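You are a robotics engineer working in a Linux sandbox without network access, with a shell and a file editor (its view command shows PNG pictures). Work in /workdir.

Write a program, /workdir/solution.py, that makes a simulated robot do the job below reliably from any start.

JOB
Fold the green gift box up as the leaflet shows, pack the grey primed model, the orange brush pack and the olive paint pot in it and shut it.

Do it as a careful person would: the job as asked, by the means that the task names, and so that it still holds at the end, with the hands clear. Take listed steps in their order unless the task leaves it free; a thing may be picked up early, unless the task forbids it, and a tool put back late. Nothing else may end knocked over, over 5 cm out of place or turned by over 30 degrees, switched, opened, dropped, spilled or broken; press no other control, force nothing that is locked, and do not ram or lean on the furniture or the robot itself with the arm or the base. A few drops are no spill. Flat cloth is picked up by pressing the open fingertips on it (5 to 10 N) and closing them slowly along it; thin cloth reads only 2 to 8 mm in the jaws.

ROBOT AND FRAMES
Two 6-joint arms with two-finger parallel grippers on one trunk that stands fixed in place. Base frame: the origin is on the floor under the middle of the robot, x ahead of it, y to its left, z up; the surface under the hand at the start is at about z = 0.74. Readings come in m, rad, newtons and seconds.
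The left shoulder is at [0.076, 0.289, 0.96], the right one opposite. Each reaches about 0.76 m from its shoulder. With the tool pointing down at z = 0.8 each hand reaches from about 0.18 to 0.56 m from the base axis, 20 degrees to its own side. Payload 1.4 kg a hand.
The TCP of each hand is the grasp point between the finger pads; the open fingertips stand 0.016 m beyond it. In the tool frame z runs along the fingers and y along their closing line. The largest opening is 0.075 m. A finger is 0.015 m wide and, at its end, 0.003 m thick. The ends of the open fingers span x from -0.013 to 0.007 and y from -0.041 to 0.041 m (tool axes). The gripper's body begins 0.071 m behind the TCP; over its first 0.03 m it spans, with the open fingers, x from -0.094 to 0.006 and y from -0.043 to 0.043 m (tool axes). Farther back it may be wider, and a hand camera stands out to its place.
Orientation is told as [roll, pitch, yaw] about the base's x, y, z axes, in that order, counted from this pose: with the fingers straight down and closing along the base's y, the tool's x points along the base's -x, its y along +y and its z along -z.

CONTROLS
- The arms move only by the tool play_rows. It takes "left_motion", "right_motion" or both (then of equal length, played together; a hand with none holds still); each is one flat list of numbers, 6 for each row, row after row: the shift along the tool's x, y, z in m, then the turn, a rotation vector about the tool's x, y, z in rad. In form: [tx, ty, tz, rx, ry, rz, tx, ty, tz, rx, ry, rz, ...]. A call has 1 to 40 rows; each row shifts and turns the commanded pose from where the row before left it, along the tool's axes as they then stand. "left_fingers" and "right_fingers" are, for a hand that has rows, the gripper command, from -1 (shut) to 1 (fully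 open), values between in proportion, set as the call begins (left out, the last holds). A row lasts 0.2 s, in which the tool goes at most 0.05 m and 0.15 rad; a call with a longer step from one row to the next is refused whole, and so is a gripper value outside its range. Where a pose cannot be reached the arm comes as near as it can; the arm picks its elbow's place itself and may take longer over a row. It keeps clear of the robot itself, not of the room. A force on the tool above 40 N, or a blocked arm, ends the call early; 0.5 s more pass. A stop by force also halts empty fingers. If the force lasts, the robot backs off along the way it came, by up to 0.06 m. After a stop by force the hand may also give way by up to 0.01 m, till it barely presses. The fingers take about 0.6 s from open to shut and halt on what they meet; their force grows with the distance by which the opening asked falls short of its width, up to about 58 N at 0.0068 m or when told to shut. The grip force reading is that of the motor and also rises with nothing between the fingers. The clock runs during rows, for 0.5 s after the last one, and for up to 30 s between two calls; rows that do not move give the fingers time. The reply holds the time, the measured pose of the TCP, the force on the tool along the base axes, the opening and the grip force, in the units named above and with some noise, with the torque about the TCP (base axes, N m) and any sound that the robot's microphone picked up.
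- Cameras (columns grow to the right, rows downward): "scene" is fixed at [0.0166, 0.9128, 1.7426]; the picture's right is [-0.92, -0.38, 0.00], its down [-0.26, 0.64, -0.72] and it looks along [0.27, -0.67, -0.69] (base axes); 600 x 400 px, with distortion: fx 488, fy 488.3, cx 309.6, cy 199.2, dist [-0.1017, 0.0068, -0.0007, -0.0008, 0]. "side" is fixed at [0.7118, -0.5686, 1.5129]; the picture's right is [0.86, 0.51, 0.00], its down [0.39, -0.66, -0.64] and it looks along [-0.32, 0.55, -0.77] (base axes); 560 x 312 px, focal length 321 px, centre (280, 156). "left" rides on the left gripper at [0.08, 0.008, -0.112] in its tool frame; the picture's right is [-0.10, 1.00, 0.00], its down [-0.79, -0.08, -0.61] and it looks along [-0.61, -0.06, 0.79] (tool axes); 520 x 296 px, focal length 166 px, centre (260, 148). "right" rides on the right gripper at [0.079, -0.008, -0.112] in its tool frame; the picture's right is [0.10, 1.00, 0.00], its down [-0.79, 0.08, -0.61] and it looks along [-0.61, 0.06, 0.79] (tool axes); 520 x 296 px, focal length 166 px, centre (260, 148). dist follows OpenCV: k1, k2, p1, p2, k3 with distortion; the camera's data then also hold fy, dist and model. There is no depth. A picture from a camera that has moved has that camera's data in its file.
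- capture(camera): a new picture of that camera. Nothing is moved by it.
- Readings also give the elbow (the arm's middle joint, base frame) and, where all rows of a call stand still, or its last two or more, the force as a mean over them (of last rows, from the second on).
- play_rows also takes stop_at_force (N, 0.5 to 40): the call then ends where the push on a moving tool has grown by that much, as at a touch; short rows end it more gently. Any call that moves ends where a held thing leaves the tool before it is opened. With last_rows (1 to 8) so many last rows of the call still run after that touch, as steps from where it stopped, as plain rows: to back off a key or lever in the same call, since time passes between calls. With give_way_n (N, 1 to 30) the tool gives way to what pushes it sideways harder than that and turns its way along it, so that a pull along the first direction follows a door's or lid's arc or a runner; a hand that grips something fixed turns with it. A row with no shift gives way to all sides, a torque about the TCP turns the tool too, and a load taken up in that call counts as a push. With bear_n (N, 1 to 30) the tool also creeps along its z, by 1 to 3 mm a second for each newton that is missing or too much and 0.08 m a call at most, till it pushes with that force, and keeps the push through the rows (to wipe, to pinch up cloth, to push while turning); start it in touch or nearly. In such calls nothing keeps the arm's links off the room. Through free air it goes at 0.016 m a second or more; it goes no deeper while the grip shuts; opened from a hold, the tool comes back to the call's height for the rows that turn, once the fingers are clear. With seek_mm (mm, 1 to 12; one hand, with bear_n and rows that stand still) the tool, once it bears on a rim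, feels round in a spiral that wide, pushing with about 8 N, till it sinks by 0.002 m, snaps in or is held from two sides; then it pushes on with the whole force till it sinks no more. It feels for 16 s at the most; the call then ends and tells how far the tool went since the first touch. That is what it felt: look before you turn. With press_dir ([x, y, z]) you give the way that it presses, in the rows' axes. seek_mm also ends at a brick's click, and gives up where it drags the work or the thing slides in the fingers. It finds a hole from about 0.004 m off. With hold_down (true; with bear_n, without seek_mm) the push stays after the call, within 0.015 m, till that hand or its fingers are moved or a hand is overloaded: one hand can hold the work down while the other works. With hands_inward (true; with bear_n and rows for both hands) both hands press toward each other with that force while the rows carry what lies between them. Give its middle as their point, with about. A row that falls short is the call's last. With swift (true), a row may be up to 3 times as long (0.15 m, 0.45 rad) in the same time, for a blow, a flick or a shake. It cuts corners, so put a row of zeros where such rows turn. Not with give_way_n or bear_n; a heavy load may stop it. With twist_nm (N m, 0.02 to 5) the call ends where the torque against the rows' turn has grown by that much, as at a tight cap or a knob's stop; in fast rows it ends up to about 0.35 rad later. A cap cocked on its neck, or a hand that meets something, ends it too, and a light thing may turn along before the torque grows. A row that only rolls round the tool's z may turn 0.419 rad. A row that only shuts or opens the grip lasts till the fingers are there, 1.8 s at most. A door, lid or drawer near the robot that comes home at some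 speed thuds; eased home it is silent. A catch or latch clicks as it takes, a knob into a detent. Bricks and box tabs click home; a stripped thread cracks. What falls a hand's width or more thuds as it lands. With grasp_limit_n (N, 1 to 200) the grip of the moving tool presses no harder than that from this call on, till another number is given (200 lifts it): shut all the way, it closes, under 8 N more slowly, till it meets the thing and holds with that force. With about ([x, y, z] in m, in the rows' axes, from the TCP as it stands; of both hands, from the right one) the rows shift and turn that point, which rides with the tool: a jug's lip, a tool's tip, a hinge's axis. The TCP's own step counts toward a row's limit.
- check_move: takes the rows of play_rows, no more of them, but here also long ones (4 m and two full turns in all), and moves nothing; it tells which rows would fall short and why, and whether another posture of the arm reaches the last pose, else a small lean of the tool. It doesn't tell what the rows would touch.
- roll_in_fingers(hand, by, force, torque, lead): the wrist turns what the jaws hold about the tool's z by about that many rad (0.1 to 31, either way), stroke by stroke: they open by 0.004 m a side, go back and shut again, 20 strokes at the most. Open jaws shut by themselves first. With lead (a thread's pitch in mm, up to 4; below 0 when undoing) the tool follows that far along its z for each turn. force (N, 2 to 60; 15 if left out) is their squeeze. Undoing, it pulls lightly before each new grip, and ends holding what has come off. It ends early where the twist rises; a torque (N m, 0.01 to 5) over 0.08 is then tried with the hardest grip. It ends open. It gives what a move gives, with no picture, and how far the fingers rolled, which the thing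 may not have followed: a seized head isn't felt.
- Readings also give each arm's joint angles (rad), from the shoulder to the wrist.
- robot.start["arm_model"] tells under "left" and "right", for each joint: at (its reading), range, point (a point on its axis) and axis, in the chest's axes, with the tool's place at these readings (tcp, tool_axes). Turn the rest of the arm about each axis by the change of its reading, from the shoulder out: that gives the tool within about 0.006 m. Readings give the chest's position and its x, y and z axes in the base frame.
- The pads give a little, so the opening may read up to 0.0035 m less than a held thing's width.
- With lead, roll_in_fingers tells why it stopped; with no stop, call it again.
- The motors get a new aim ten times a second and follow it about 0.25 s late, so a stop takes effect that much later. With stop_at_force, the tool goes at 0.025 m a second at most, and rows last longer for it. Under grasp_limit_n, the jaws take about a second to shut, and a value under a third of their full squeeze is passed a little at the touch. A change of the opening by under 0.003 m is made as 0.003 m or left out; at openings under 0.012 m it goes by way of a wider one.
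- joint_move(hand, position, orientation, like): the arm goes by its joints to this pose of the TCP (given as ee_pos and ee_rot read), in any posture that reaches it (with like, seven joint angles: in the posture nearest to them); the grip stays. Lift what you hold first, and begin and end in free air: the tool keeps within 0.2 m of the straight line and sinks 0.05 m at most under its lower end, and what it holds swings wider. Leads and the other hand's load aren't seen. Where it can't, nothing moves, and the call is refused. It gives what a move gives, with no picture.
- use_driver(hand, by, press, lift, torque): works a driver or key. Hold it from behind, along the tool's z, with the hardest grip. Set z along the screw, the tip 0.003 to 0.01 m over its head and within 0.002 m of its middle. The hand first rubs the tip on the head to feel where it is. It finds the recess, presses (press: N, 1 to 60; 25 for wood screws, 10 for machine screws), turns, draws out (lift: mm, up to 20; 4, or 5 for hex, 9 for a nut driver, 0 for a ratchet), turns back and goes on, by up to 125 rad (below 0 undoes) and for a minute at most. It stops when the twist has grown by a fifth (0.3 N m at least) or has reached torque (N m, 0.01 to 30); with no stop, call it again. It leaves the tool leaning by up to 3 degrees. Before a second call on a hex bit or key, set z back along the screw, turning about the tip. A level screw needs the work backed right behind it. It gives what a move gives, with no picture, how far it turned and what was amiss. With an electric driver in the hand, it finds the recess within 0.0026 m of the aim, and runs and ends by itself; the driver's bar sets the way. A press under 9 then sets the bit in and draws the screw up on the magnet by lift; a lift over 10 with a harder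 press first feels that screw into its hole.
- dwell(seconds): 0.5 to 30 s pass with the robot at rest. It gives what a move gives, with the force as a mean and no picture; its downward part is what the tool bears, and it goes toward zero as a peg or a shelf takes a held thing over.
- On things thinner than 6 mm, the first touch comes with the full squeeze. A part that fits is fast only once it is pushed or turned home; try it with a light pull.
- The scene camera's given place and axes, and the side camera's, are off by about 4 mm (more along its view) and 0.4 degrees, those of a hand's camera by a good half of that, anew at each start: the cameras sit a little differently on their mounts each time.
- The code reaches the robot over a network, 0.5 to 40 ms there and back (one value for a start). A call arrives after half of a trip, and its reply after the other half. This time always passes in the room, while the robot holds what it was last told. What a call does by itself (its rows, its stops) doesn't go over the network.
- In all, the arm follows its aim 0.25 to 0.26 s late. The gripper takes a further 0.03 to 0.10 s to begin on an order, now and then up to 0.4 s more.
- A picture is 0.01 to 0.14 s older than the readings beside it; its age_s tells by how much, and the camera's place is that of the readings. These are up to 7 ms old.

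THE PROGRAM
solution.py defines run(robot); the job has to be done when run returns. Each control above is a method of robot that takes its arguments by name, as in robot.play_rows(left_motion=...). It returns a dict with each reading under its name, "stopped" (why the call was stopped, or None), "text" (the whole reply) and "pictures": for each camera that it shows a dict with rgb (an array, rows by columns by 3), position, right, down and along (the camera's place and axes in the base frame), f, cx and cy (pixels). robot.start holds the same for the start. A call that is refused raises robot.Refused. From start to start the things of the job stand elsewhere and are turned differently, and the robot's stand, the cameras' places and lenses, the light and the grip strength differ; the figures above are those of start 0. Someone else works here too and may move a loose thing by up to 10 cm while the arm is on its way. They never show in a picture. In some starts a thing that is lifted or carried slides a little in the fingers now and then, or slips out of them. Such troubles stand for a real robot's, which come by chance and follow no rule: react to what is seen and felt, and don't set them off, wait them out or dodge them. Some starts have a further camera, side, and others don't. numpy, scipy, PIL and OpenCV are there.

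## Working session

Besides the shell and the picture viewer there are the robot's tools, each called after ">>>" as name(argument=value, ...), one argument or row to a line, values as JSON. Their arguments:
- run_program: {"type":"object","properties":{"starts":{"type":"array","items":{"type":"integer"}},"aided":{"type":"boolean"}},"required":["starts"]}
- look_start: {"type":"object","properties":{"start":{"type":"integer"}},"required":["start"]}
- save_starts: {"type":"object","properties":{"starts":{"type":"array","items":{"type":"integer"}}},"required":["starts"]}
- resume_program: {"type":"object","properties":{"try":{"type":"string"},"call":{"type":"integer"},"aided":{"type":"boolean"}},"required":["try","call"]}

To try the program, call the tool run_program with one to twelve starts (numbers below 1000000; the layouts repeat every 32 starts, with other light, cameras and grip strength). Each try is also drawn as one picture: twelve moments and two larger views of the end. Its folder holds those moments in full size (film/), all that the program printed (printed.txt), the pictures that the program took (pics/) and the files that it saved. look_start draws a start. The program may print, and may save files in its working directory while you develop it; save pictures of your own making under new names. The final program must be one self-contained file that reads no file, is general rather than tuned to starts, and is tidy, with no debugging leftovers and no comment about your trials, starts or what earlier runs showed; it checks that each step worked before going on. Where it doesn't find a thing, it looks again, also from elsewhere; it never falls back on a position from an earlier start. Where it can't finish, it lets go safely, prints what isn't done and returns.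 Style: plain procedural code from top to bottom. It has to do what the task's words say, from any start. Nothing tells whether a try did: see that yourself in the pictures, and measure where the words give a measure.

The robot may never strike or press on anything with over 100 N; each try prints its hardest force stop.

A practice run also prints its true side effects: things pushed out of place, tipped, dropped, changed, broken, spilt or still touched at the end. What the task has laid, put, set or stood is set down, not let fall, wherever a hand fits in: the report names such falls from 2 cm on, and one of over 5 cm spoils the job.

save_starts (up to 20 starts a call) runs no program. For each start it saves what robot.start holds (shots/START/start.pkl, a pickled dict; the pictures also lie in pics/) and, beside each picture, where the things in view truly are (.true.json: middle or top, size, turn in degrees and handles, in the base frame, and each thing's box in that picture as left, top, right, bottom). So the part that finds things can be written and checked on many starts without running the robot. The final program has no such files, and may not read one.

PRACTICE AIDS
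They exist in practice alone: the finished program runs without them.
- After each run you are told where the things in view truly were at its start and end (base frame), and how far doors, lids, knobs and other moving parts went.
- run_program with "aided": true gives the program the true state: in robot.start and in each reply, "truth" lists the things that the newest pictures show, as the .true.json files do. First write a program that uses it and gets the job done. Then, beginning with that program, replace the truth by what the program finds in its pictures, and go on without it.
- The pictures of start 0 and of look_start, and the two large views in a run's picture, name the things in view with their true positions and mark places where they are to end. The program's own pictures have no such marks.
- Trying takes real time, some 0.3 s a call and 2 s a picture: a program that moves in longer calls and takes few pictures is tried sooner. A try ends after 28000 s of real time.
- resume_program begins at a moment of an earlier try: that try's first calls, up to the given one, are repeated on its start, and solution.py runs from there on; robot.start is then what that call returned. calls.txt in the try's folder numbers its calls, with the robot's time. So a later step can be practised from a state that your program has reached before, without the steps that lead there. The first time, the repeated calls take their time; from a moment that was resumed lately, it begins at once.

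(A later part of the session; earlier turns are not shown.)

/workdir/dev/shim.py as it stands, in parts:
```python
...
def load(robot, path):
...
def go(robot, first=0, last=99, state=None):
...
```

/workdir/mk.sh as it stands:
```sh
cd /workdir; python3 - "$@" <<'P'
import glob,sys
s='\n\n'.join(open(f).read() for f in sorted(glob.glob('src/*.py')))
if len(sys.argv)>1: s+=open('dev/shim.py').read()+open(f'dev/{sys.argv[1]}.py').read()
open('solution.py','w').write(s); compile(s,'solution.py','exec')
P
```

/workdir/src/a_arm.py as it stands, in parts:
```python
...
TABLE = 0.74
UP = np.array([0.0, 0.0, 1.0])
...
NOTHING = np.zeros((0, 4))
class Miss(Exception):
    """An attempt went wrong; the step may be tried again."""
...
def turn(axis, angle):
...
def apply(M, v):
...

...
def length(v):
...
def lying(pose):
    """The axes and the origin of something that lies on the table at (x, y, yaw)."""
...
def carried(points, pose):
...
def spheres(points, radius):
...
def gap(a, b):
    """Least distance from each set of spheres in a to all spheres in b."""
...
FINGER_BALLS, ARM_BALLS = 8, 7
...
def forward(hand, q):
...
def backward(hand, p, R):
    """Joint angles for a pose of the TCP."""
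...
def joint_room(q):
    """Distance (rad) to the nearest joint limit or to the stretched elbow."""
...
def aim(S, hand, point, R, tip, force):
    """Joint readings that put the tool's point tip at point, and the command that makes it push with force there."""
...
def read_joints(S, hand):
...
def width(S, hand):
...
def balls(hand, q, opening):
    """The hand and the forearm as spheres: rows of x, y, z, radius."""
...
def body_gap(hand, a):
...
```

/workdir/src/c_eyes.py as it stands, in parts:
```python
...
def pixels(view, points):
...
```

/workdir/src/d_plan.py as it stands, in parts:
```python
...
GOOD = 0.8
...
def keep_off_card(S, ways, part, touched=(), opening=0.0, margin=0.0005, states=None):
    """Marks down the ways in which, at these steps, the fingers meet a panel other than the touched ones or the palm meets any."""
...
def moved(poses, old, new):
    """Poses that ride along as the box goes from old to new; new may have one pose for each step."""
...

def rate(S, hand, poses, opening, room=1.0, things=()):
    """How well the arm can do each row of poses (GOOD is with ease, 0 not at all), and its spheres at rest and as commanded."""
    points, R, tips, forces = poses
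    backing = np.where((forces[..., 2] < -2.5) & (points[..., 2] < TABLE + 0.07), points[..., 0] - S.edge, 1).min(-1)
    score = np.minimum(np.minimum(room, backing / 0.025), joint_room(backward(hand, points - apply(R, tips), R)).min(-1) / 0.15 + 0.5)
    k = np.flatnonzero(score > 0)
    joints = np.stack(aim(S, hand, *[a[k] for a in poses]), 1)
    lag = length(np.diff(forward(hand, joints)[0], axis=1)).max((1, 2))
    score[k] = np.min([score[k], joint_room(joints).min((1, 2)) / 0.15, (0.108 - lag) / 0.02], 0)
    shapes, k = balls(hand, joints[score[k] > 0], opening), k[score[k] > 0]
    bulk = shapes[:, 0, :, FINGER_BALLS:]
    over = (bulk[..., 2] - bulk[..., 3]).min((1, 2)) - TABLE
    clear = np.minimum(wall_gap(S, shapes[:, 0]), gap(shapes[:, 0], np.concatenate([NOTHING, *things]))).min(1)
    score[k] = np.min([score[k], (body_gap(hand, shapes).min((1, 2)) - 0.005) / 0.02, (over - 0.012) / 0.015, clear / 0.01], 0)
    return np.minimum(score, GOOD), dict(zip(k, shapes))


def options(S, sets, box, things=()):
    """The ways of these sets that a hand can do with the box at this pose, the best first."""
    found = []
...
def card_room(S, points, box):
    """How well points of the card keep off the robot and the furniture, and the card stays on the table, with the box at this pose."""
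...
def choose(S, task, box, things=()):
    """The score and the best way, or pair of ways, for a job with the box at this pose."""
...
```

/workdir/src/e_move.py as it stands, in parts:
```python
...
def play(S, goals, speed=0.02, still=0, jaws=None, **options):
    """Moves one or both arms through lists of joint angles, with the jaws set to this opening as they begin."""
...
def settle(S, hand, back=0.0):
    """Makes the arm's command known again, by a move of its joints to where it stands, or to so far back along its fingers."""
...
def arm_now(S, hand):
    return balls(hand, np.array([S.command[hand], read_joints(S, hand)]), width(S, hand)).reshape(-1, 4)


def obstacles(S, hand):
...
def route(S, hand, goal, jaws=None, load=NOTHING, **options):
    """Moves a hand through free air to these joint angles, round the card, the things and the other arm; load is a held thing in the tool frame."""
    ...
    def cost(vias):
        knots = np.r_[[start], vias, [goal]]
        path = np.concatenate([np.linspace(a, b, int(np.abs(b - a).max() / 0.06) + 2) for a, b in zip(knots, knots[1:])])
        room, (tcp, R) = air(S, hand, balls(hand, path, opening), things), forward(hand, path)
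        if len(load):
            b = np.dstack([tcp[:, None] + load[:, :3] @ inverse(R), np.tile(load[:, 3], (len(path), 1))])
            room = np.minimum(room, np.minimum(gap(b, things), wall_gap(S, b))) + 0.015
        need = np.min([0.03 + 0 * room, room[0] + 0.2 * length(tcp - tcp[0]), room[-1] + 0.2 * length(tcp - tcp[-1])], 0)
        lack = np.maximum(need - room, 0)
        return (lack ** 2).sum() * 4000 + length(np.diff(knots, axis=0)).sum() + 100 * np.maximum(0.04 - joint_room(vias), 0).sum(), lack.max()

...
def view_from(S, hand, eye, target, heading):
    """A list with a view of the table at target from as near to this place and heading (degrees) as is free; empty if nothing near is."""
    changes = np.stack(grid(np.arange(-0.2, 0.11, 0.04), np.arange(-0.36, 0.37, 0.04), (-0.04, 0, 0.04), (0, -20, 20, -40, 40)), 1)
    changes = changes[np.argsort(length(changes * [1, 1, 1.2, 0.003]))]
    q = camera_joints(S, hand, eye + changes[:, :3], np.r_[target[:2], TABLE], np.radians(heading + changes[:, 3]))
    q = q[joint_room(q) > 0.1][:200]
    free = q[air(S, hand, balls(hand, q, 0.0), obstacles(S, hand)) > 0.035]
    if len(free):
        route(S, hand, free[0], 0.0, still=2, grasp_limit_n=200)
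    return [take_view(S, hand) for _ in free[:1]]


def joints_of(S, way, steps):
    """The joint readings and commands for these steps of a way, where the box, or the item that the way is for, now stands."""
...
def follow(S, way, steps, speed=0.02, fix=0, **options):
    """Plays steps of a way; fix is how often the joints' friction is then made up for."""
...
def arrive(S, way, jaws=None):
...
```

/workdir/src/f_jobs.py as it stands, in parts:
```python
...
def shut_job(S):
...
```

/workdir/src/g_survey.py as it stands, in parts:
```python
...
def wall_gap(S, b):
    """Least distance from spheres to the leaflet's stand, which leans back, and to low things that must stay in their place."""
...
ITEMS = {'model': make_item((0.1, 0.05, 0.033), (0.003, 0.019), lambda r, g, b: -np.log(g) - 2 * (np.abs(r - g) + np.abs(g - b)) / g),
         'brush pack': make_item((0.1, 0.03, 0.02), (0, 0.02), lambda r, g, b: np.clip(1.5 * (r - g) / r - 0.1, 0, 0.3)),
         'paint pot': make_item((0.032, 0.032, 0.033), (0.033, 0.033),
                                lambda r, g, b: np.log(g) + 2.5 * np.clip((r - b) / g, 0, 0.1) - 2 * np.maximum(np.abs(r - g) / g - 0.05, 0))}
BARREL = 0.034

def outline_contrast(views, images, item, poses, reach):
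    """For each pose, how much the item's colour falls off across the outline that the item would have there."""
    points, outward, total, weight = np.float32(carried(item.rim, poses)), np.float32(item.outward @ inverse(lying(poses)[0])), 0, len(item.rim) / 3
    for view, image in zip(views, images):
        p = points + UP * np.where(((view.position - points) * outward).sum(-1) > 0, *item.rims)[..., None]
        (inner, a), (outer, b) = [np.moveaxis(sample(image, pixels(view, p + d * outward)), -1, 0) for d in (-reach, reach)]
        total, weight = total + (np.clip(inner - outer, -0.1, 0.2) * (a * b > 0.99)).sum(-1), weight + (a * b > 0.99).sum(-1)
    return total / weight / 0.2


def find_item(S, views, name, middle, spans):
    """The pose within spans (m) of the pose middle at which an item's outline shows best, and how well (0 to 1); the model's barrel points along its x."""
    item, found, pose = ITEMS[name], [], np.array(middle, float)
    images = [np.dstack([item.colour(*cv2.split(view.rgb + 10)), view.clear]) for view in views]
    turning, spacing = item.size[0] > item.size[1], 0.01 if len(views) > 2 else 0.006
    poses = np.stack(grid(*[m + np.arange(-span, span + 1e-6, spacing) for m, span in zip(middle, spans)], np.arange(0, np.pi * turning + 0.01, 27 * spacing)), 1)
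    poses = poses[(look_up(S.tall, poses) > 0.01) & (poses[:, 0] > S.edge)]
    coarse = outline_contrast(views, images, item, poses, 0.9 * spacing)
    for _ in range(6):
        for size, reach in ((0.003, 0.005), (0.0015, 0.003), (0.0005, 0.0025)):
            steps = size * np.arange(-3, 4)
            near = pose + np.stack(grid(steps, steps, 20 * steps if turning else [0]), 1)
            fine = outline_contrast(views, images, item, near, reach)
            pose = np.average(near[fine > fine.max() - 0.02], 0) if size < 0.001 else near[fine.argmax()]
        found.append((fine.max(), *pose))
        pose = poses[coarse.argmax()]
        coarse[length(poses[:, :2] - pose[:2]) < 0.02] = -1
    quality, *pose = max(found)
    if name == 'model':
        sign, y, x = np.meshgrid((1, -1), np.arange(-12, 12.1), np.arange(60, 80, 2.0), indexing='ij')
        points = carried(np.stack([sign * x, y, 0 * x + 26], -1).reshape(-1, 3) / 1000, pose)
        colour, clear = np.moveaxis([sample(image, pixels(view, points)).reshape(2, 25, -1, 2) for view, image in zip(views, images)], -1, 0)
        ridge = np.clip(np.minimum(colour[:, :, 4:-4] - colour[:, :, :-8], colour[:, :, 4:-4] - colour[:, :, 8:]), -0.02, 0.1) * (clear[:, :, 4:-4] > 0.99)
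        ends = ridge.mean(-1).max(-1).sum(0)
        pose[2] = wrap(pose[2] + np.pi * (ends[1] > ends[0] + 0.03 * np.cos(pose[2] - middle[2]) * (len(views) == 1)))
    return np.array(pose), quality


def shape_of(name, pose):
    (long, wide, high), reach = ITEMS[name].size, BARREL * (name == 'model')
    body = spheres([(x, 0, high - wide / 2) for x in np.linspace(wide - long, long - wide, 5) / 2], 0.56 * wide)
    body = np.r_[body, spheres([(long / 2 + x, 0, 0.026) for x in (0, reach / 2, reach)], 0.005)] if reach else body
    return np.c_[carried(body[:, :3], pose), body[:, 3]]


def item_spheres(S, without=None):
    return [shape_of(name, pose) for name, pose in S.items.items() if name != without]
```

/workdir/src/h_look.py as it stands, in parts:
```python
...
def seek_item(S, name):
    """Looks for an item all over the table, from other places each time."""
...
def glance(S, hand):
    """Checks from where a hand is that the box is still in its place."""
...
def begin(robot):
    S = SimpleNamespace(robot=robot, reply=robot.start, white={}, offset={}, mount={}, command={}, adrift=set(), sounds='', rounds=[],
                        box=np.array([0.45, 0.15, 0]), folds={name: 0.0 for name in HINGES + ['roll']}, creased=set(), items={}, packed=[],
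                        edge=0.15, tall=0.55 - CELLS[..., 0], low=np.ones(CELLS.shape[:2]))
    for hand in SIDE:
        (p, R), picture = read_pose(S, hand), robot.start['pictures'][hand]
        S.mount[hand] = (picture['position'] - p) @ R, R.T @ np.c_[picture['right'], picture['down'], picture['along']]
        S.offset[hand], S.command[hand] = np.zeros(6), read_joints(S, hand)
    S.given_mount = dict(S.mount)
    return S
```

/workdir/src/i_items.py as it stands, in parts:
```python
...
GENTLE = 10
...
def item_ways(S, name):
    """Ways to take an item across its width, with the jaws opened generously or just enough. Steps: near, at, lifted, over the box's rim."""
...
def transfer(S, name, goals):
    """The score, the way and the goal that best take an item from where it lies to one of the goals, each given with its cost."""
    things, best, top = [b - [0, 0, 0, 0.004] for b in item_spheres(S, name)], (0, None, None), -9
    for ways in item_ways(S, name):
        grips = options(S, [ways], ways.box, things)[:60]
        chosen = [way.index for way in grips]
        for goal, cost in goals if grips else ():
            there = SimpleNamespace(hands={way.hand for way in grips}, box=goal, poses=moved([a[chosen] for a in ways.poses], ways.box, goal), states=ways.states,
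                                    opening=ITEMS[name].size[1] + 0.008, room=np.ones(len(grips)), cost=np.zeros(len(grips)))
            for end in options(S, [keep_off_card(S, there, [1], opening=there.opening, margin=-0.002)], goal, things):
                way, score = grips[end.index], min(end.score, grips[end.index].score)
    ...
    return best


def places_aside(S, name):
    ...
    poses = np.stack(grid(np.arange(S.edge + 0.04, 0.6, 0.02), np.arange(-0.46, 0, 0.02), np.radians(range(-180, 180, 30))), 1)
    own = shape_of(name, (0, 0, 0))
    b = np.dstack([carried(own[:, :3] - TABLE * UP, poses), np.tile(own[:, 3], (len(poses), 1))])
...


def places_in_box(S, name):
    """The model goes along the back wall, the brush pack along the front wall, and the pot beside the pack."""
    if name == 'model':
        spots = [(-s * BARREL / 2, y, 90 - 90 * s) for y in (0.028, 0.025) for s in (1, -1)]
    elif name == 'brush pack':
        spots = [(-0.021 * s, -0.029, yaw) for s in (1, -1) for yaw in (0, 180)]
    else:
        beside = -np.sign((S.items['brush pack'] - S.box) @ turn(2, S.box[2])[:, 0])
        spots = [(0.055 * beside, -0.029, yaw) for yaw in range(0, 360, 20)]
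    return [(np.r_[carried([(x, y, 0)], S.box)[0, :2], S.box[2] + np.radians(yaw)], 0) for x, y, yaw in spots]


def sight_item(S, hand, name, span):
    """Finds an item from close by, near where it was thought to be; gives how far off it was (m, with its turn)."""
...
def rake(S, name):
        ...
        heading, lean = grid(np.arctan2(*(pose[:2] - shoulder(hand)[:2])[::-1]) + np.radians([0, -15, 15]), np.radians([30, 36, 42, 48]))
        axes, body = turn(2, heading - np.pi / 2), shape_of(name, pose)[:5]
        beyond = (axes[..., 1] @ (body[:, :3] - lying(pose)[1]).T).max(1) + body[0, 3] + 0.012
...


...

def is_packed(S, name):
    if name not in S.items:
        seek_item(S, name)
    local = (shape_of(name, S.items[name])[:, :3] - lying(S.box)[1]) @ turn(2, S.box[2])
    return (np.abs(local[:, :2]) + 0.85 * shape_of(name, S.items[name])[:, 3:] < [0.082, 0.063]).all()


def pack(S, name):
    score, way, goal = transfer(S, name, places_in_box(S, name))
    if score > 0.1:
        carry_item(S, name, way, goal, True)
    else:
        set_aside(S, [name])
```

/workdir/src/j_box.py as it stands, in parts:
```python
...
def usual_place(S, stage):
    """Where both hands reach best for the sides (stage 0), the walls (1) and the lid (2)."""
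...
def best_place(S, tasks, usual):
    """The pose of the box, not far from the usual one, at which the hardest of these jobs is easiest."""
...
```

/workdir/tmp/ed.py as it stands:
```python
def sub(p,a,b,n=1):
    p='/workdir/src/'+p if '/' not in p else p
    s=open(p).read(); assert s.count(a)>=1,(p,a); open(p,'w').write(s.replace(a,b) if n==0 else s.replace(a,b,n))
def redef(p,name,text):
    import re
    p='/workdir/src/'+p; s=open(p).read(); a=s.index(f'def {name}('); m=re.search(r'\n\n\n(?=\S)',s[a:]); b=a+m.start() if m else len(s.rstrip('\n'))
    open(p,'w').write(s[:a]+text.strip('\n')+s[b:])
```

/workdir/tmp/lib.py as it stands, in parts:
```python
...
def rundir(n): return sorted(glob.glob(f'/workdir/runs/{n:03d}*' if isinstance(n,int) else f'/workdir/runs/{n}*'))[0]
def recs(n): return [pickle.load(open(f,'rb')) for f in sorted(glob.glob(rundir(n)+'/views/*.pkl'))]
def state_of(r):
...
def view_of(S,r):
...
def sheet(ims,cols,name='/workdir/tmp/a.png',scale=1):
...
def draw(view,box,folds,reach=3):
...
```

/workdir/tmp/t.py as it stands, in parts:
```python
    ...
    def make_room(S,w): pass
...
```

>>> resume_program(
  try="089_start22",
  call=425,
  aided=true,
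)

```text
start 22: the program ran to its end; ended at 1522 s after 372 calls; force stops 0; side effects: none; picture: runs/090_start22/film.png
truly, at the start (base frame, m): green gift box middle [0.38, 0.076, 0.741], turned 2.0 degrees; grey primed model middle [0.477, -0.145, 0.757], turned -62.0 degrees; green gift box inside top [0.38, 0.078, 0.743], turned 2.0 degrees; orange brush pack middle [0.321, -0.212, 0.75], turned 0.0 degrees; olive paint pot middle [0.309, -0.15, 0.756], turned -64.0 degrees; green gift box left side middle [0.264, 0.073, 0.741], turned to 0.0 degrees (shut 90.0, open 0.0); green gift box left back ear middle [0.261, 0.173, 0.741], turned to 0.0 degrees (shut 90.0, open 0.0); green gift box back wall middle [0.377, 0.177, 0.741], turned to -0.0 degrees (shut 90.0, open 0.0); green gift box inner wall middle [0.384, -0.081, 0.741], turned to -0.0 degrees (shut 90.0, open 0.0); green gift box wall top middle [0.383, -0.053, 0.741], turned to -0.0 degrees (shut 90.0, open 0.0); green gift box left front ear middle [0.267, -0.03, 0.741], turned to -0.0 degrees (shut 90.0, open 0.0); green gift box front wall middle [0.383, -0.025, 0.741], turned to -0.0 degrees (shut 90.0, open 0.0); green gift box left lid wing middle [0.268, 0.273, 0.741], turned to 0.0 degrees (shut 90.0, open 0.0); green gift box lid middle [0.374, 0.273, 0.741], turned to 0.0 degrees (shut 90.0, open 0.0); green gift box right side middle [0.496, 0.079, 0.741], turned to 0.0 degrees (shut 90.0, open 0.0); green gift box right back ear middle [0.493, 0.18, 0.741], turned to 0.0 degrees (shut 90.0, open 0.0)
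truly, at the end (base frame, m): green gift box middle [0.414, 0.054, 0.741], turned 19.0 degrees; grey primed model middle [0.412, 0.083, 0.76], turned -71.0 degrees; green gift box inside top [0.413, 0.056, 0.743], turned 19.0 degrees; orange brush pack middle [0.406, -0.247, 0.75], turned 1.0 degrees; olive paint pot middle [0.313, -0.293, 0.756], turned -62.0 degrees; green gift box lid flap middle [0.326, 0.303, 0.819], turned to 60.4 degrees (shut 90.0, open 0.0); green gift box left lid wing middle [0.269, 0.203, 0.795], turned to 89.2 degrees (shut 90.0, open 0.0); green gift box lid middle [0.35, 0.235, 0.777], turned to 4.2 degrees (shut 90.0, open 0.0); green gift box left side middle [0.327, 0.024, 0.766], turned to 89.9 degrees (shut 90.0, open 0.0); green gift box left front ear middle [0.379, -0.036, 0.766], turned to 89.6 degrees (shut 90.0, open 0.0); green gift box wall top middle [0.438, -0.015, 0.791], turned to 78.0 degrees (shut 90.0, open 0.0); green gift box right lid wing middle [0.433, 0.261, 0.795], turned to 89.9 degrees (shut 90.0, open 0.0); green gift box inner wall middle [0.437, -0.011, 0.768], turned to 101.0 degrees (shut 90.0, open 0.0); green gift box front wall middle [0.439, -0.018, 0.766], turned to 89.6 degrees (shut 90.0, open 0.0); green gift box left back ear middle [0.329, 0.103, 0.766], turned to 88.6 degrees (shut 90.0, open 0.0); green gift box back wall middle [0.38, 0.149, 0.748], turned to 14.4 degrees (shut 90.0, open 0.0)
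truly, parts that move: green gift box left side turns from 90 (shut) to 0 (open) degrees: 0 at the start, 0 to 96.8 on the way, 89.9 at the end; green gift box left back ear turns from 90 (shut) to 0 (open) degrees: 0 at the start, -43.4 to 149.1 on the way, 88.6 at the end; green gift box back wall turns from 90 (shut) to 0 (open) degrees: -0 at the start, -2 to 39 on the way, 14.4 at the end; green gift box inner wall turns from 90 (shut) to 0 (open) degrees: -0 at the start, -3.2 to 109.5 on the way, 101 at the end; green gift box wall top turns from 90 (shut) to 0 (open) degrees: -0 at the start, -0.5 to 95.4 on the way, 78 at the end; green gift box left front ear turns from 90 (shut) to 0 (open) degrees: -0 at the start, -43.1 to 130 on the way, 89.6 at the end; green gift box front wall turns from 90 (shut) to 0 (open) degrees: -0 at the start, -2.8 to 90.5 on the way, 89.6 at the end; green gift box left lid wing turns from 90 (shut) to 0 (open) degrees: 0 at the start, 0 to 149.1 on the way, 89.2 at the end
gave up pack_items could not pack the brush pack box 0.418 0.043 17 off [  4.2 -11.2  -1.6] NS=90 FS=90 NF=90 FF=90 NB=87 FB=87 FW=90 WT=90(78) IW=90(101) BW=14 LID=4 NW=90 FWi=90 FL=60
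```

```bash
cd /workdir; cat runs/090*/log.txt | cut -c1-220
```

```text
945s ## 6 lock_front call 0 real 0
945s ## 7 fold_back call 0 real 0
945s raise_back
948s   prepare l0:0.80 r7:0.80
952s   glance 125/156 [-3.3 -3.4 -0.7]
956s   grip_card 8.6
966s   grip_card 1.9
1012s   look box 0.404 0.028 -6 off [  1.9 -10.3  -1.4] NS=90 FS=90 NF=90 FF=90 NB=87 FB=89 FW=90 WT=90(81) IW=90(98) BW=39 LID=-0 FL=1
1012s ## 8 fold_lid call 23 real 101
1012s twist far wing 105 0
1012s   best_place 0.78 [0.42  0.04  0.297]
1012s move_box [0.42  0.04  0.297]
1018s   grip_card 8.6
1028s   look box 0.424 0.039 17 off [  3.3 -11.3  -2. ] NS=90 FS=90 NF=90 FF=90 NB=88 FB=88 FW=90 WT=90(80) IW=90(99) BW=37 LID=0 FL=-1
1028s   prepare l0:0.80 r17:0.80
1031s   glance 111/170 [ 0.3 -2.5 -0.4]
1035s   grip_card 8.6
1042s   grip_card 2.2
1057s   look box 0.424 0.038 17 off [  3.5 -11.7  -2. ] NS=90 FS=90 NF=90 FF=90 NB=88 FB=88 FW=90 WT=90(80) IW=90(99) BW=35 LID=0 FWi=52 FL=-2
1057s twist far wing 152 20
1057s   prepare l47:0.50 r7:0.66
1060s   glance 143/168 [ 0.2 -1.8 -0.4]
1063s   grip_card 8.6
1070s   grip_card 1.9
1106s   look box 0.425 0.038 17 off [  2.9 -10.9  -1.5] NS=90 FS=90 NF=90 FF=90 NB=89 FB=88 FW=90 WT=90(80) IW=90(99) BW=24 LID=4 FWi=90 FL=-2
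1106s twist near wing 105 0
1106s   best_place 0.72 [0.435 0.04  0.177]
1106s move_box [0.435 0.04  0.177]
1113s   grip_card 8.6
1122s   look box 0.437 0.041 10 off [  3.2 -11.2  -1.3] NS=90 FS=90 NF=90 FF=90 NB=89 FB=89 FW=90 WT=90(80) IW=90(100) BW=23 LID=3 FWi=89 FL=-1
1122s   prepare l52:0.80 r17:0.80
1126s   glance 138/188 [-0.  -3.6 -0.4]
1129s   grip_card 8.6
1138s   grip_card 2.2
1156s   look box 0.438 0.042 10 off [  3.4 -12.   -1.4] NS=90 FS=90 NF=90 FF=90 NB=89 FB=89 FW=90 WT=90(79) IW=90(100) BW=22 LID=2 NW=52 FWi=90 FL=-2
1156s twist near wing 152 20
1156s   best_place 0.73 [0.42  0.04  0.537]
1156s move_box [0.42  0.04  0.537]
1163s   grip_card 8.6
1172s   look box 0.420 0.039 30 off [  3.5 -12.1  -1.5] NS=90 FS=90 NF=90 FF=90 NB=88 FB=88 FW=90 WT=90(79) IW=90(100) BW=22 LID=2 NW=51 FWi=91 FL=-1
1176s   prepare l17:0.70 r17:0.80
1180s   glance 117/172 [ 0.5 -0.8 -0. ]
1184s   grip_card 8.6
1190s   grip_card 1.9
1226s   look box 0.419 0.038 31 off [  4.7 -11.7  -1.8] NS=90 FS=90 NF=90 FF=90 NB=88 FB=88 FW=90 WT=90(79) IW=90(100) BW=15 LID=3 NW=91 FWi=91 FL=0
1226s twist flap 120 0
1226s   best_place 0.78 [0.42  0.04  0.297]
1226s move_box [0.42  0.04  0.297]
1232s   grip_card 8.6
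1241s   look box 0.420 0.041 17 off [  3.9 -11.3  -2. ] NS=90 FS=90 NF=90 FF=90 NB=88 FB=88 FW=90 WT=90(78) IW=90(101) BW=15 LID=3 NW=90 FWi=90 FL=-0
1241s   prepare l49:0.80 r17:0.80
1244s   glance 123/187 [ 0.3 -2.4 -0.2]
1247s   grip_card 8.6
1255s   grip_card 2.2
1272s   look box 0.418 0.042 17 off [  3.9 -11.5  -1.6] NS=90 FS=90 NF=90 FF=90 NB=88 FB=87 FW=90 WT=90(78) IW=90(101) BW=14 LID=4 NW=90 FWi=90 FL=60
1272s ## 9 pack_items call 174 real 434
1272s carry_item model [0.426 0.074 3.445] True
1276s   sight_item 5 [ 0.484 -0.279 -2.502]
1278s   sight_item 5 [ 0.483 -0.282 -2.546]
1299s   sight_item 13 [ 0.431  0.071 -2.972]
1304s   look box 0.418 0.042 17 off [  4.3 -12.1  -1.6] NS=90 FS=90 NF=90 FF=90 NB=88 FB=89 FW=90 WT=90(78) IW=90(101) BW=15 LID=3 NW=90 FWi=91 FL=60
1304s carry_item brush pack [ 0.396 -0.26   0.   ] False
1308s   sight_item 3 [ 0.314 -0.222 -0.042]
1310s   sight_item 2 [ 0.314 -0.222 -0.03 ]
1327s   sight_item 5 [ 0.4   -0.261 -0.024]
1332s   look box 0.418 0.042 17 off [  4.  -11.7  -1.7] NS=90 FS=90 NF=90 FF=90 NB=88 FB=87 FW=90 WT=90(78) IW=90(101) BW=14 LID=4 NW=90 FWi=90 FL=60
1332s carry_item brush pack [ 0.396 -0.26   0.   ] False
1336s   sight_item 1 [ 0.399 -0.26  -0.023]
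1338s   sight_item 4 [ 0.401 -0.259  0.03 ]
1354s   sight_item 4 [ 0.4   -0.26  -0.001]
1359s   look box 0.418 0.043 17 off [  4.  -11.4  -1.6] NS=90 FS=90 NF=90 FF=90 NB=88 FB=87 FW=90 WT=90(78) IW=90(101) BW=15 LID=4 NW=90 FWi=90 FL=60
1359s carry_item brush pack [ 0.396 -0.26   0.   ] False
1363s   sight_item 1 [ 0.4   -0.259 -0.   ]
1365s   sight_item 3 [ 0.401 -0.258  0.033]
1382s   sight_item 3 [ 0.397 -0.26  -0.027]
1386s   look box 0.418 0.043 17 off [  4.  -11.4  -1.6] NS=90 FS=90 NF=90 FF=90 NB=88 FB=87 FW=90 WT=90(78) IW=90(101) BW=15 LID=4 NW=90 FWi=90 FL=60
1386s carry_item brush pack [ 0.396 -0.26   0.   ] False
1390s   sight_item 1 [ 0.398 -0.261 -0.025]
1392s   sight_item 1 [ 0.397 -0.261 -0.024]
1409s   sight_item 5 [ 0.4   -0.261 -0.024]
1413s   look box 0.418 0.043 17 off [  4.2 -11.2  -1.5] NS=90 FS=90 NF=90 FF=90 NB=87 FB=87 FW=90 WT=90(78) IW=90(101) BW=14 LID=4 NW=90 FWi=90 FL=60
1413s carry_item brush pack [ 0.396 -0.26   0.   ] False
1417s   sight_item 1 [ 0.4   -0.26  -0.022]
1419s   sight_item 1 [ 0.399 -0.26  -0.036]
1435s   sight_item 2 [ 0.398 -0.261 -0.002]
1440s   look box 0.418 0.043 17 off [  4.1 -11.4  -1.6] NS=90 FS=90 NF=90 FF=90 NB=87 FB=87 FW=90 WT=90(78) IW=90(101) BW=13 LID=5 NW=90 FWi=90 FL=59
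1440s carry_item brush pack [ 0.396 -0.26   0.   ] False
1444s   sight_item 2 [ 0.399 -0.261 -0.021]
1446s   sight_item 5 [ 0.4   -0.26   0.031]
1462s   sight_item 1 [ 0.397 -0.259 -0.003]
1467s   look box 0.418 0.043 17 off [  4.1 -11.3  -1.6] NS=90 FS=90 NF=90 FF=90 NB=87 FB=87 FW=90 WT=90(78) IW=90(101) BW=14 LID=4 NW=90 FWi=90 FL=60
1467s carry_item brush pack [ 0.396 -0.26   0.   ] False
1471s   sight_item 2 [ 0.397 -0.26  -0.023]
1473s   sight_item 4 [ 0.399 -0.259  0.029]
1490s   sight_item 2 [ 0.395 -0.259 -0.022]
1495s   look box 0.418 0.043 17 off [  4.1 -11.4  -1.6] NS=90 FS=90 NF=90 FF=90 NB=88 FB=87 FW=90 WT=90(78) IW=90(101) BW=14 LID=4 NW=90 FWi=90 FL=60
1495s carry_item brush pack [ 0.396 -0.26   0.   ] False
1500s   sight_item 1 [ 0.396 -0.26  -0.019]
1502s   sight_item 4 [ 0.398 -0.26   0.027]
1518s   sight_item 2 [ 0.397 -0.259 -0.029]
1522s   look box 0.418 0.043 17 off [  4.2 -11.2  -1.6] NS=90 FS=90 NF=90 FF=90 NB=87 FB=87 FW=90 WT=90(78) IW=90(101) BW=14 LID=4 NW=90 FWi=90 FL=60
```

```bash
cd /workdir; export OMP_NUM_THREADS=1 OPENBLAS_NUM_THREADS=1
cat >> tmp/lib.py <<'E'
def state(n,name,t=None):
    S=SimpleNamespace(**pickle.load(open(rundir(n)+f'/{name}.pkl','rb'))); S.reply=recs(n)[-1]['reply']; return S
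def at(n,t): return min(recs(n),key=lambda r:abs(r['reply']['time']-t))
def item_marks(im,v,name,p,k=2):
    it=ITEMS[name]; P=carried(it.rim,p); o=it.outward@lying(p)[0].T; P=P+UP*np.where(((v.position-P)*o).sum(-1)>0,*it.rims)[:,None]
    for uv in pixels(v,P): cv2.circle(im,tuple(np.int32((uv+.5)*k)),2,(255,0,255),-1)
    return im
E
cat > tmp/t6.py <<'E'
exec(open('/workdir/tmp/lib.py').read())
S=state(90,'end'); print(S.items)
r=at(90,1299); v=view_of(state_of(r),r); ims=[item_marks(draw(v,S.box,S.folds),v,'model',S.items['model'])]
r=at(90,1304); v=view_of(state_of(r),r); ims+=[item_marks(draw(v,S.box,S.folds),v,'model',S.items['model'])]
sheet([i[:420,150:900] for i in ims],2,scale=1.2)
for m in (S.items['model'],np.array([0.426,0.074,3.445])):
    S.items['model']=m
    sc,way,goal=transfer(S,'brush pack',places_in_box(S,'brush pack')); print(sc,goal)
E
python3 tmp/t6.py
```

```text
{'paint pot': array([ 0.297, -0.301,  0.   ]), 'model': array([ 0.431,  0.071, -2.972]), 'brush pack': array([ 0.397, -0.259, -0.029])}
0 None
0 None
```

View /workdir/tmp/a.png

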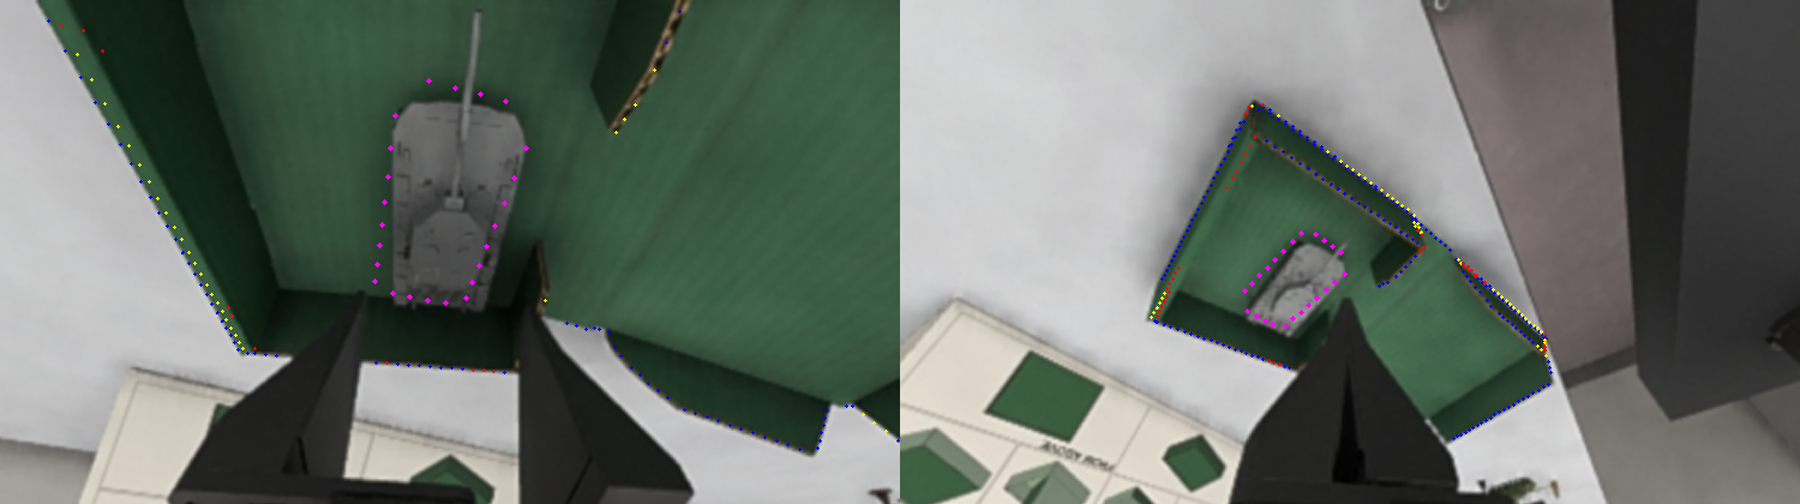

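```bash
cd /workdir; export OMP_NUM_THREADS=1 OPENBLAS_NUM_THREADS=1
python3 - <<'E'
exec(open('/workdir/tmp/ed.py').read())
sub('g_survey.py','''def outline_contrast(views, images, item, poses, reach):
    """For each pose, how much the item's colour falls off across the outline that the item would have there."""''','''def outline_contrast(views, images, item, poses, reach, surplus=0.0):
    """For each pose, how much the item's colour falls off across the outline that the item would have there; surplus weighs what is more than enough."""''')
sub('g_survey.py',"        total, weight = total + (np.clip(inner - outer, -0.1, 0.2) * (a * b > 0.99)).sum(-1), weight + (a * b > 0.99).sum(-1)",
"        fall = np.clip(inner - outer, -0.1, 0.2) + surplus * np.clip(inner - outer - 0.2, 0, 1)\n        total, weight = total + (fall * (a * b > 0.99)).sum(-1), weight + (a * b > 0.99).sum(-1)")
sub('g_survey.py',"item, near, reach)\n","item, near, reach, 0.2)\n")
sub('g_survey.py',"found.append((fine.max(), *pose))","found.append((outline_contrast(views, images, item, pose[None], reach)[0], *pose))")
E
python3 tmp/t2.py | cut -c1-150 | sed -n '1,3p;11,15p'
cat > tmp/t6.py <<'E'
exec(open('/workdir/tmp/lib.py').read())
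S=state(90,'end'); r=at(90,1299); v=view_of(state_of(r),r); print(find_item(S,[v],'model',np.array([0.426,0.074,3.445]),(0.02,0.02)))
S.items['model']=np.array([0.426,0.074,3.445]); name='brush pack'
things=[b - [0, 0, 0, 0.004] for b in item_spheres(S, name)]
for ways in item_ways(S,name):
    grips=options(S,[ways],ways.box,things)[:60]; chosen=[w.index for w in grips]; print(len(grips),{w.hand for w in grips})
    for goal,c in places_in_box(S,name):
        there = SimpleNamespace(hands={way.hand for way in grips}, box=goal, poses=moved([a[chosen] for a in ways.poses], ways.box, goal), states=ways.states,opening=ITEMS[name].size[1] + 0.008, room=np.ones(len(grips)), cost=np.zeros(len(grips)))
        a=len(options(S,[there],goal,[])); b=len(options(S,[there],goal,things))
        keep_off_card(S, there, [1], opening=there.opening, margin=-0.002); print(goal,a,b,there.room.max(),(there.room>0).sum(),len(options(S,[there],goal,things)))
E
python3 tmp/t6.py
```

```text
10 (array([ 0.481, -0.153, -2.69 ]), np.float64(0.6)) (array([ 0.481, -0.153, -2.689]), np.float64(0.6)) (array([ 0.481, -0.153, -2.689]), np.float64(
15 (array([ 0.481, -0.152, -2.705]), np.float64(0.57)) (array([ 0.481, -0.152, -2.693]), np.float64(0.57)) (array([ 0.481, -0.152, -2.701]), np.float6
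16 (array([ 0.481, -0.154, -2.691]), np.float64(0.59)) (array([ 0.481, -0.154, -2.691]), np.float64(0.59)) (array([ 0.481, -0.154, -2.691]), np.float6
28 (array([ 0.482, -0.277, -2.537]), np.float64(0.68)) (array([ 0.482, -0.277, -2.537]), np.float64(0.68)) (array([ 0.482, -0.277, -2.537]), np.float6
29 [('model', np.float64(0.36)), ('brush pack', np.float64(0.69)), ('paint pot', np.float64(0.75))]
30 [('model', np.float64(0.38)), ('brush pack', np.float64(0.67)), ('paint pot', np.float64(0.75))]
31 [('model', np.float64(0.41)), ('brush pack', np.float64(0.71)), ('paint pot', np.float64(0.44))]
48 [('model', np.float64(0.34)), ('brush pack', np.float64(0.0)), ('paint pot', np.float64(0.45))]
(array([ 0.43 ,  0.077, -2.795]), np.float64(0.5555555555555555))
41 {'right', 'left'}
[0.407 0.009 0.304] 64 0 1.0 23 0
[0.407 0.009 3.446] 11 0 1.0 19 0
[0.447 0.021 0.304] 56 0 1.0 20 0
[0.447 0.021 3.446] 3 0 1.0 22 0
41 {'right', 'left'}
[0.407 0.009 0.304] 64 0 1.0 23 0
[0.407 0.009 3.446] 11 0 1.0 19 0
[0.447 0.021 0.304] 56 0 1.0 20 0
[0.447 0.021 3.446] 3 0 1.0 22 0
```

```bash
cd /workdir; export OMP_NUM_THREADS=1 OPENBLAS_NUM_THREADS=1
python3 - <<'E'
exec(open('/workdir/tmp/ed.py').read())
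redef('g_survey.py','shape_of','''
def shape_of(name, pose):
    long, wide, high = ITEMS[name].size
    if name == 'model':
        hull = [(x, y, 8, 14) for x in (-37, -12, 12, 37) for y in (-12, 12)]
        body = np.array(hull + [(-10, 0, 21, 13), (50, 0, 26, 5), (66, 0, 26, 5), (81, 0, 26, 5)]) / 1000
    else:
        body = spheres([(x, 0, high - wide / 2) for x in np.linspace(wide - long, long - wide, 5) / 2], 0.56 * wide)
    return np.c_[carried(body[:, :3], pose), body[:, 3]]
''')
redef('g_survey.py','item_spheres','''
def item_spheres(S, without=None):
    return [shape_of(name, pose) for name, pose in S.items.items() if name != without]


def from_box(S, local):
    return np.r_[carried([np.r_[local[:2], 0]], S.box)[0, :2], S.box[2] + local[2]]
''')
sub('h_look.py',"packed=[]","packed={}")
sub('i_items.py',"    things, best, top = [b - [0, 0, 0, 0.004] for b in item_spheres(S, name)], (0, None, None), -9\n",
"    things = item_spheres(S, name) + [shape_of(other, from_box(S, local)) - [0, 0, 0, 0.004] for other, local in S.packed.items()]\n    things, best, top = [b - [0, 0, 0, 0.004] for b in things], (0, None, None), -9\n")
redef('i_items.py','places_in_box','''
def places_in_box(S, name):
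    """The model goes along the back wall, the brush pack along the front wall, and the pot beside the pack."""
    if name == 'model':
        spots = [(-s * BARREL / 2, y, 90 - 90 * s, 0.033 - y) for y in (0.031, 0.026) for s in (1, -1)]
    elif name == 'brush pack':
        spots = [(-0.021 * s, -0.028, yaw, 0) for s in (1, -1) for yaw in (0, 180)]
    else:
        spots = [(-0.055 * np.sign(S.packed['brush pack'][0]), -0.026, yaw, 0) for yaw in range(0, 360, 20)]
    return [(from_box(S, (x, y, np.radians(yaw))), 30 * cost) for x, y, yaw, cost in spots]
''')
sub('i_items.py',"shape_of(name, pose)[:5]","shape_of(name, pose)[:8]")
redef('i_items.py','carry_item','''
def set_down(S, name, way, load, boxed):
    """Carries a held item to the place way.at, lowers it till it stands, and lets go."""
    hand = way.hand
    route(S, hand, joints_of(S, way, [2 + boxed])[1][0], load=load)
    follow(S, way, [2 + boxed], fix=2)
    if width(S, hand) < 0.012:
        raise Miss(f'the {name} slipped out')
    if boxed:
        glance(S, hand)
    rest = joints_of(S, way, [2 + boxed, 2, 1])[1]
    play(S, {hand: S.command[hand] + rest[1:] - rest[0]}, (0.012, 0.006), still=1)
    play(S, {hand: [S.command[hand]]}, still=3, jaws=width(S, hand) + 0.01)
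    S.items[name] = way.at
    play(S, {hand: S.command[hand] + rest[1::-1] - rest[2]}, 0.012)
    follow(S, way, [3], 0.015)


def carry_item(S, name, way, goal, boxed):
    """Takes an item and sets it down at goal, or back in its place if the way there is barred."""
    hand, way.at = way.hand, S.items[name]
    make_room(S, way)
    arrive(S, way)
    if sight_item(S, hand, name, 0.11) > 0.02:
        return
    way.at = S.items[name]
    follow(S, way, [0], 0.012, fix=1)
    if sight_item(S, hand, name, 0.02) > 0.01:
        return
    way.at = origin = S.items.pop(name)
    follow(S, way, [1], 0.012, fix=1)
    play(S, {hand: [S.command[hand]]}, still=6, jaws=0, grasp_limit_n=GENTLE)
    if not 0.014 < width(S, hand) < ITEMS[name].size[1] + 0.008:
        raise Miss(f'the {name} is not between the fingers')
    (p, R), body = forward(hand, joints_of(S, way, [1])[0][0]), shape_of(name, origin)
    load = np.c_[(body[:, :3] - p) @ R, body[:, 3]]
    follow(S, way, [2], 0.012)
    way.at = goal
    try:
        set_down(S, name, way, load, boxed)
    except Miss:
        if name in S.items or width(S, hand) < 0.012:
            raise
        settle(S, hand)
        way.at = origin
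        set_down(S, name, way, load, False)
    sight_item(S, hand, name, 0.02)
''')
redef('i_items.py','is_packed','''
def is_packed(S, name):
    if name not in S.items and name not in S.packed:
        seek_item(S, name)
    if name in S.items:
        local = np.r_[(S.items[name] - S.box)[:2] @ turn(2, S.box[2])[:2, :2], S.items[name][2] - S.box[2]]
        body = shape_of(name, local)
        if (np.abs(body[:, :2]) + 0.85 * body[:, 3:] < [0.083, 0.064]).all():
            S.packed[name] = local
            del S.items[name]
    return name in S.packed
''')
E
cat > tmp/t6.py <<'E'
exec(open('/workdir/tmp/lib.py').read())
S=state(90,'stage9'); S.packed={}
for n in ITEMS:
    t=time.time(); sc,way,goal=transfer(S,n,places_in_box(S,n)); print(n,sc,goal,way and (way.hand,way.cost),time.time()-t); S.items[n]=goal; print(is_packed(S,n),S.packed[n])
E
python3 tmp/t6.py
```

```text
model 0.8 [0.425 0.077 3.445] ('right', np.float64(0.07853981633974483)) 0.16034913063049316
True [0.017 0.031 3.142]
brush pack 0 None None 0.1866600513458252Traceback (most recent call last):
  File "/workdir/tmp/t6.py", line 4, in <module>
    t=time.time(); sc,way,goal=transfer(S,n,places_in_box(S,n)); print(n,sc,goal,way and (way.hand,way.cost),time.time()-t); S.items[n]=goal; print(is_packed(S,n),S.packed[n])
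                                                                                                                                                    ~~~~~~~~~^^^^^
  File "<string>", line 1381, in is_packed
TypeError: unsupported operand type(s) for -: 'NoneType' and 'float'
```

```bash
cd /workdir; export OMP_NUM_THREADS=1 OPENBLAS_NUM_THREADS=1
cat > tmp/t6.py <<'E'
exec(open('/workdir/tmp/lib.py').read())
S=state(90,'stage9'); S.packed={}
S.items['model']=np.array([0.425,0.077,3.445]); name='brush pack'; is_packed(S,'model')
tank=shape_of('model',from_box(S,S.packed['model']))-[0,0,0,0.008]
things=[b - [0, 0, 0, 0.004] for b in item_spheres(S, name)]
for ways in item_ways(S,name)[:1]:
    grips=options(S,[ways],ways.box,things)[:60]; chosen=[w.index for w in grips]; print(len(grips),[w.hand[0] for w in grips])
    for goal,c in places_in_box(S,name):
        there = SimpleNamespace(hands={way.hand for way in grips}, box=goal, poses=moved([a[chosen] for a in ways.poses], ways.box, goal), states=ways.states,opening=ITEMS[name].size[1] + 0.008, room=np.ones(len(grips)), cost=np.zeros(len(grips)))
        keep_off_card(S, there, [1], opening=there.opening, margin=-0.002)
        o=options(S,[there],goal,[]); print(goal,[(w.hand[0],w.index,round(w.score,2),round(gap(w.shape[0],tank).min()*1e3),[round(gap(w.shape[0],t).min()*1e3) for t in things]) for w in o[:6]])
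E
python3 tmp/t6.py
```

```text
42 ['r', 'r', 'r', 'r', 'r', 'r', 'r', 'r', 'r', 'r', 'r', 'l', 'r', 'r', 'r', 'r', 'r', 'r', 'r', 'r', 'r', 'l', 'l', 'l', 'r', 'r', 'r', 'l', 'l', 'l', 'r', 'r', 'l', 'r', 'l', 'r', 'r', 'r', 'l', 'r', 'r', 'l']
[0.406 0.009 0.303] [('r', np.int64(0), np.float64(0.8), -5, [293]), ('r', np.int64(1), np.float64(0.8), -4, [282]), ('r', np.int64(7), np.float64(0.8), -5, [299]), ('r', np.int64(16), np.float64(0.8), -6, [307]), ('r', np.int64(22), np.float64(0.8), -5, [299]), ('r', np.int64(29), np.float64(0.8), -6, [307])]
[0.406 0.009 3.445] [('l', np.int64(2), np.float64(0.28), -2, [246]), ('l', np.int64(10), np.float64(0.16), -2, [255])]
[0.446 0.022 0.303] [('r', np.int64(1), np.float64(0.8), -2, [298]), ('r', np.int64(22), np.float64(0.8), -2, [312]), ('r', np.int64(31), np.float64(0.8), -1, [286]), ('r', np.int64(36), np.float64(0.8), -2, [301]), ('r', np.int64(38), np.float64(0.8), -1, [289]), ('r', np.int64(39), np.float64(0.8), -2, [312])]
[0.446 0.022 3.445] []
```

```bash
cd /workdir; export OMP_NUM_THREADS=1 OPENBLAS_NUM_THREADS=1
python3 - <<'E'
exec(open('/workdir/tmp/ed.py').read())
redef('d_plan.py','rate','''
def rate(S, hand, poses, opening, room=1.0, things=()):
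    """How well the arm can do each row of poses (GOOD is with ease, 0 not at all), and its spheres as it truly stands and as commanded."""
    points, R, tips, forces = poses
    true = backward(hand, points - apply(R, tips), R)
    backing = np.where((forces[..., 2] < -2.5) & (points[..., 2] < TABLE + 0.07), points[..., 0] - S.edge, 1).min(-1)
    score = np.minimum(np.minimum(room, backing / 0.025), joint_room(true).min(-1) / 0.15 + 0.5)
    k = np.flatnonzero(score > 0)
    joints = np.stack(aim(S, hand, *[a[k] for a in poses]), 1)
    lag = length(np.diff(forward(hand, joints)[0], axis=1)).max((1, 2))
    score[k] = np.min([score[k], joint_room(joints).min((1, 2)) / 0.15, (0.108 - lag) / 0.02], 0)
    joints[:, 0] = true[k]
    shapes, k = balls(hand, joints[score[k] > 0], opening), k[score[k] > 0]
    bulk = shapes[:, 0, :, FINGER_BALLS:]
    over = (bulk[..., 2] - bulk[..., 3]).min((1, 2)) - TABLE
    clear = np.minimum(wall_gap(S, shapes[:, 0]), gap(shapes[:, 0], np.concatenate([NOTHING, *things]))).min(1)
    score[k] = np.min([score[k], (body_gap(hand, shapes).min((1, 2)) - 0.005) / 0.02, (over - 0.008) / 0.012, clear / 0.01], 0)
    return np.minimum(score, GOOD), dict(zip(k, shapes))
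''')
redef('e_move.py','air','''
def air(S, hand, q, opening, things):
    """How much free air there is round a hand at these joint angles."""
    b = balls(hand, q + S.offset[hand], opening)
    return np.min([gap(b, things), wall_gap(S, b), body_gap(hand, b) + 0.005, (b[..., 2] - b[..., 3]).min(-1) - TABLE - 0.01], 0)
''')
sub('e_move.py',"air(S, hand, balls(hand, path, opening), things), forward(hand, path)","air(S, hand, path, opening, things), forward(hand, path + S.offset[hand])")
sub('e_move.py',"air(S, hand, balls(hand, q, 0.0), obstacles(S, hand))","air(S, hand, q, 0.0, obstacles(S, hand))")
sub('e_move.py',"np.array([S.command[hand], read_joints(S, hand)])","np.array([S.command[hand], read_joints(S, hand) + S.offset[hand]])")
sub('i_items.py',"forward(hand, joints_of(S, way, [1])[0][0]), shape_of","forward(hand, joints_of(S, way, [1])[0][0] + S.offset[hand]), shape_of")
sub('i_items.py',"shape_of(other, from_box(S, local)) - [0, 0, 0, 0.004]","shape_of(other, from_box(S, local)) - [0, 0, 0, 0.002]")
E
cat > tmp/t6.py <<'E'
exec(open('/workdir/tmp/lib.py').read())
S=state(90,'stage9'); S.packed={}
for n in ITEMS:
    t=time.time(); sc,way,goal=transfer(S,n,places_in_box(S,n)); print(n,sc,goal,way and (way.hand,way.cost),time.time()-t); S.items[n]=goal; print(is_packed(S,n),S.packed[n])
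print(choose(S,shut_job(S),S.box)[0])
E
python3 tmp/t6.py
cat > dev/r2.py <<'E'
_load=load
def load(robot,path):
    S=_load(robot,path); S.packed={}; return S
def run(robot): go(robot, 9, 10, '/workdir/runs/090_start22/stage9.pkl')
E
./mk.sh r2; sed -n '598,601p' runs/090*/calls.txt
```

```text
model 0.8 [0.425 0.077 3.445] ('right', np.float64(0.07853981633974483)) 0.1228342056274414
True [0.017 0.031 3.142]
brush pack 0.8 [0.406 0.009 0.303] ('right', np.float64(0.0)) 0.1491856575012207
True [-0.021 -0.028  0.   ]
paint pot 0.8 [0.478 0.034 1.35 ] ('right', np.float64(0.039269908169872414)) 0.4508347511291504
True [ 0.055 -0.026  1.047]
0.025531286476134993
598 1272.4 s play_rows
599 1272.4 s capture
600 1276.2 s play_rows
601 1276.2 s capture
```

```bash
cd /workdir; export OMP_NUM_THREADS=1 OPENBLAS_NUM_THREADS=1
cat >> tmp/lib.py <<'E'
def why(S,ways,box,hand,things=(),top=3):
    points,R,tips,forces=poses=moved(ways.poses,ways.box,box)
    true=backward(hand, points - apply(R, tips), R); joints=np.stack(aim(S,hand,*poses),1)
    lag=length(np.diff(forward(hand,joints)[0],axis=1))[:,0]; jr=joint_room(joints).min(1)/0.15
    joints[:,0]=true; sh=balls(hand,joints,ways.opening); bulk=sh[:,0,:,FINGER_BALLS:]
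    T={'joint':jr,'lag':(0.108-lag)/0.02,'body':(body_gap(hand,sh).min(1)-0.005)/0.02,'over':((bulk[...,2]-bulk[...,3]).min(-1)-TABLE-0.008)/0.012,'wall':wall_gap(S,sh[:,0])/0.01,'things':gap(sh[:,0],np.concatenate([NOTHING,*things]))/0.01,'room':ways.room[:,None]+0*jr,
       'backing':np.where((forces[..., 2] < -2.5) & (points[..., 2] < TABLE + 0.07), points[..., 0] - S.edge, 1)/0.025}
    tot=np.min([v.min(1) for v in T.values()],0)
    for k in np.argsort(-tot)[:top]: print(' ',hand,k,f'{tot[k]:.2f}',{n:(round(float(v[k].min()),2),int(v[k].argmin())) for n,v in T.items() if v[k].min()<0.8})
E
cat > tmp/t7.py <<'E'
exec(open('/workdir/tmp/lib.py').read())
S=state(90,'stage9'); S.packed={}; S.items={}
for bw in (14,35):
    S.folds['back wall']=bw; J=shut_job(S); print(bw,card_room(S,J.work[0].card,S.box),choose(S,J,S.box)[0],best_place(S,[J],usual_place(S,2)))
    why(S,J.work[0],S.box,'left'); why(S,J.aid[0],S.box,'right',top=2)
E
python3 tmp/t7.py
```

```text
14 4.302766824865395 0 (np.float64(0.7269937824253155), array([0.42 , 0.04 , 0.177]))
  left 2 -0.02 {'body': (0.75, 0), 'over': (-0.02, 1)}
  left 1 -0.45 {'lag': (0.45, 16), 'body': (-0.45, 0), 'over': (0.75, 1)}
  left 3 -1.00 {'over': (-1.0, 1)}
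  right 0 1.00 {}
  right 1 0.80 {}
35 4.3842610820425305 0.8 (np.float64(0.8), array([0.42 , 0.04 , 0.297]))
  left 2 1.00 {}
  left 3 0.91 {}
  left 1 0.45 {'lag': (0.45, 16)}
  right 0 1.00 {}
  right 1 0.80 {}
```

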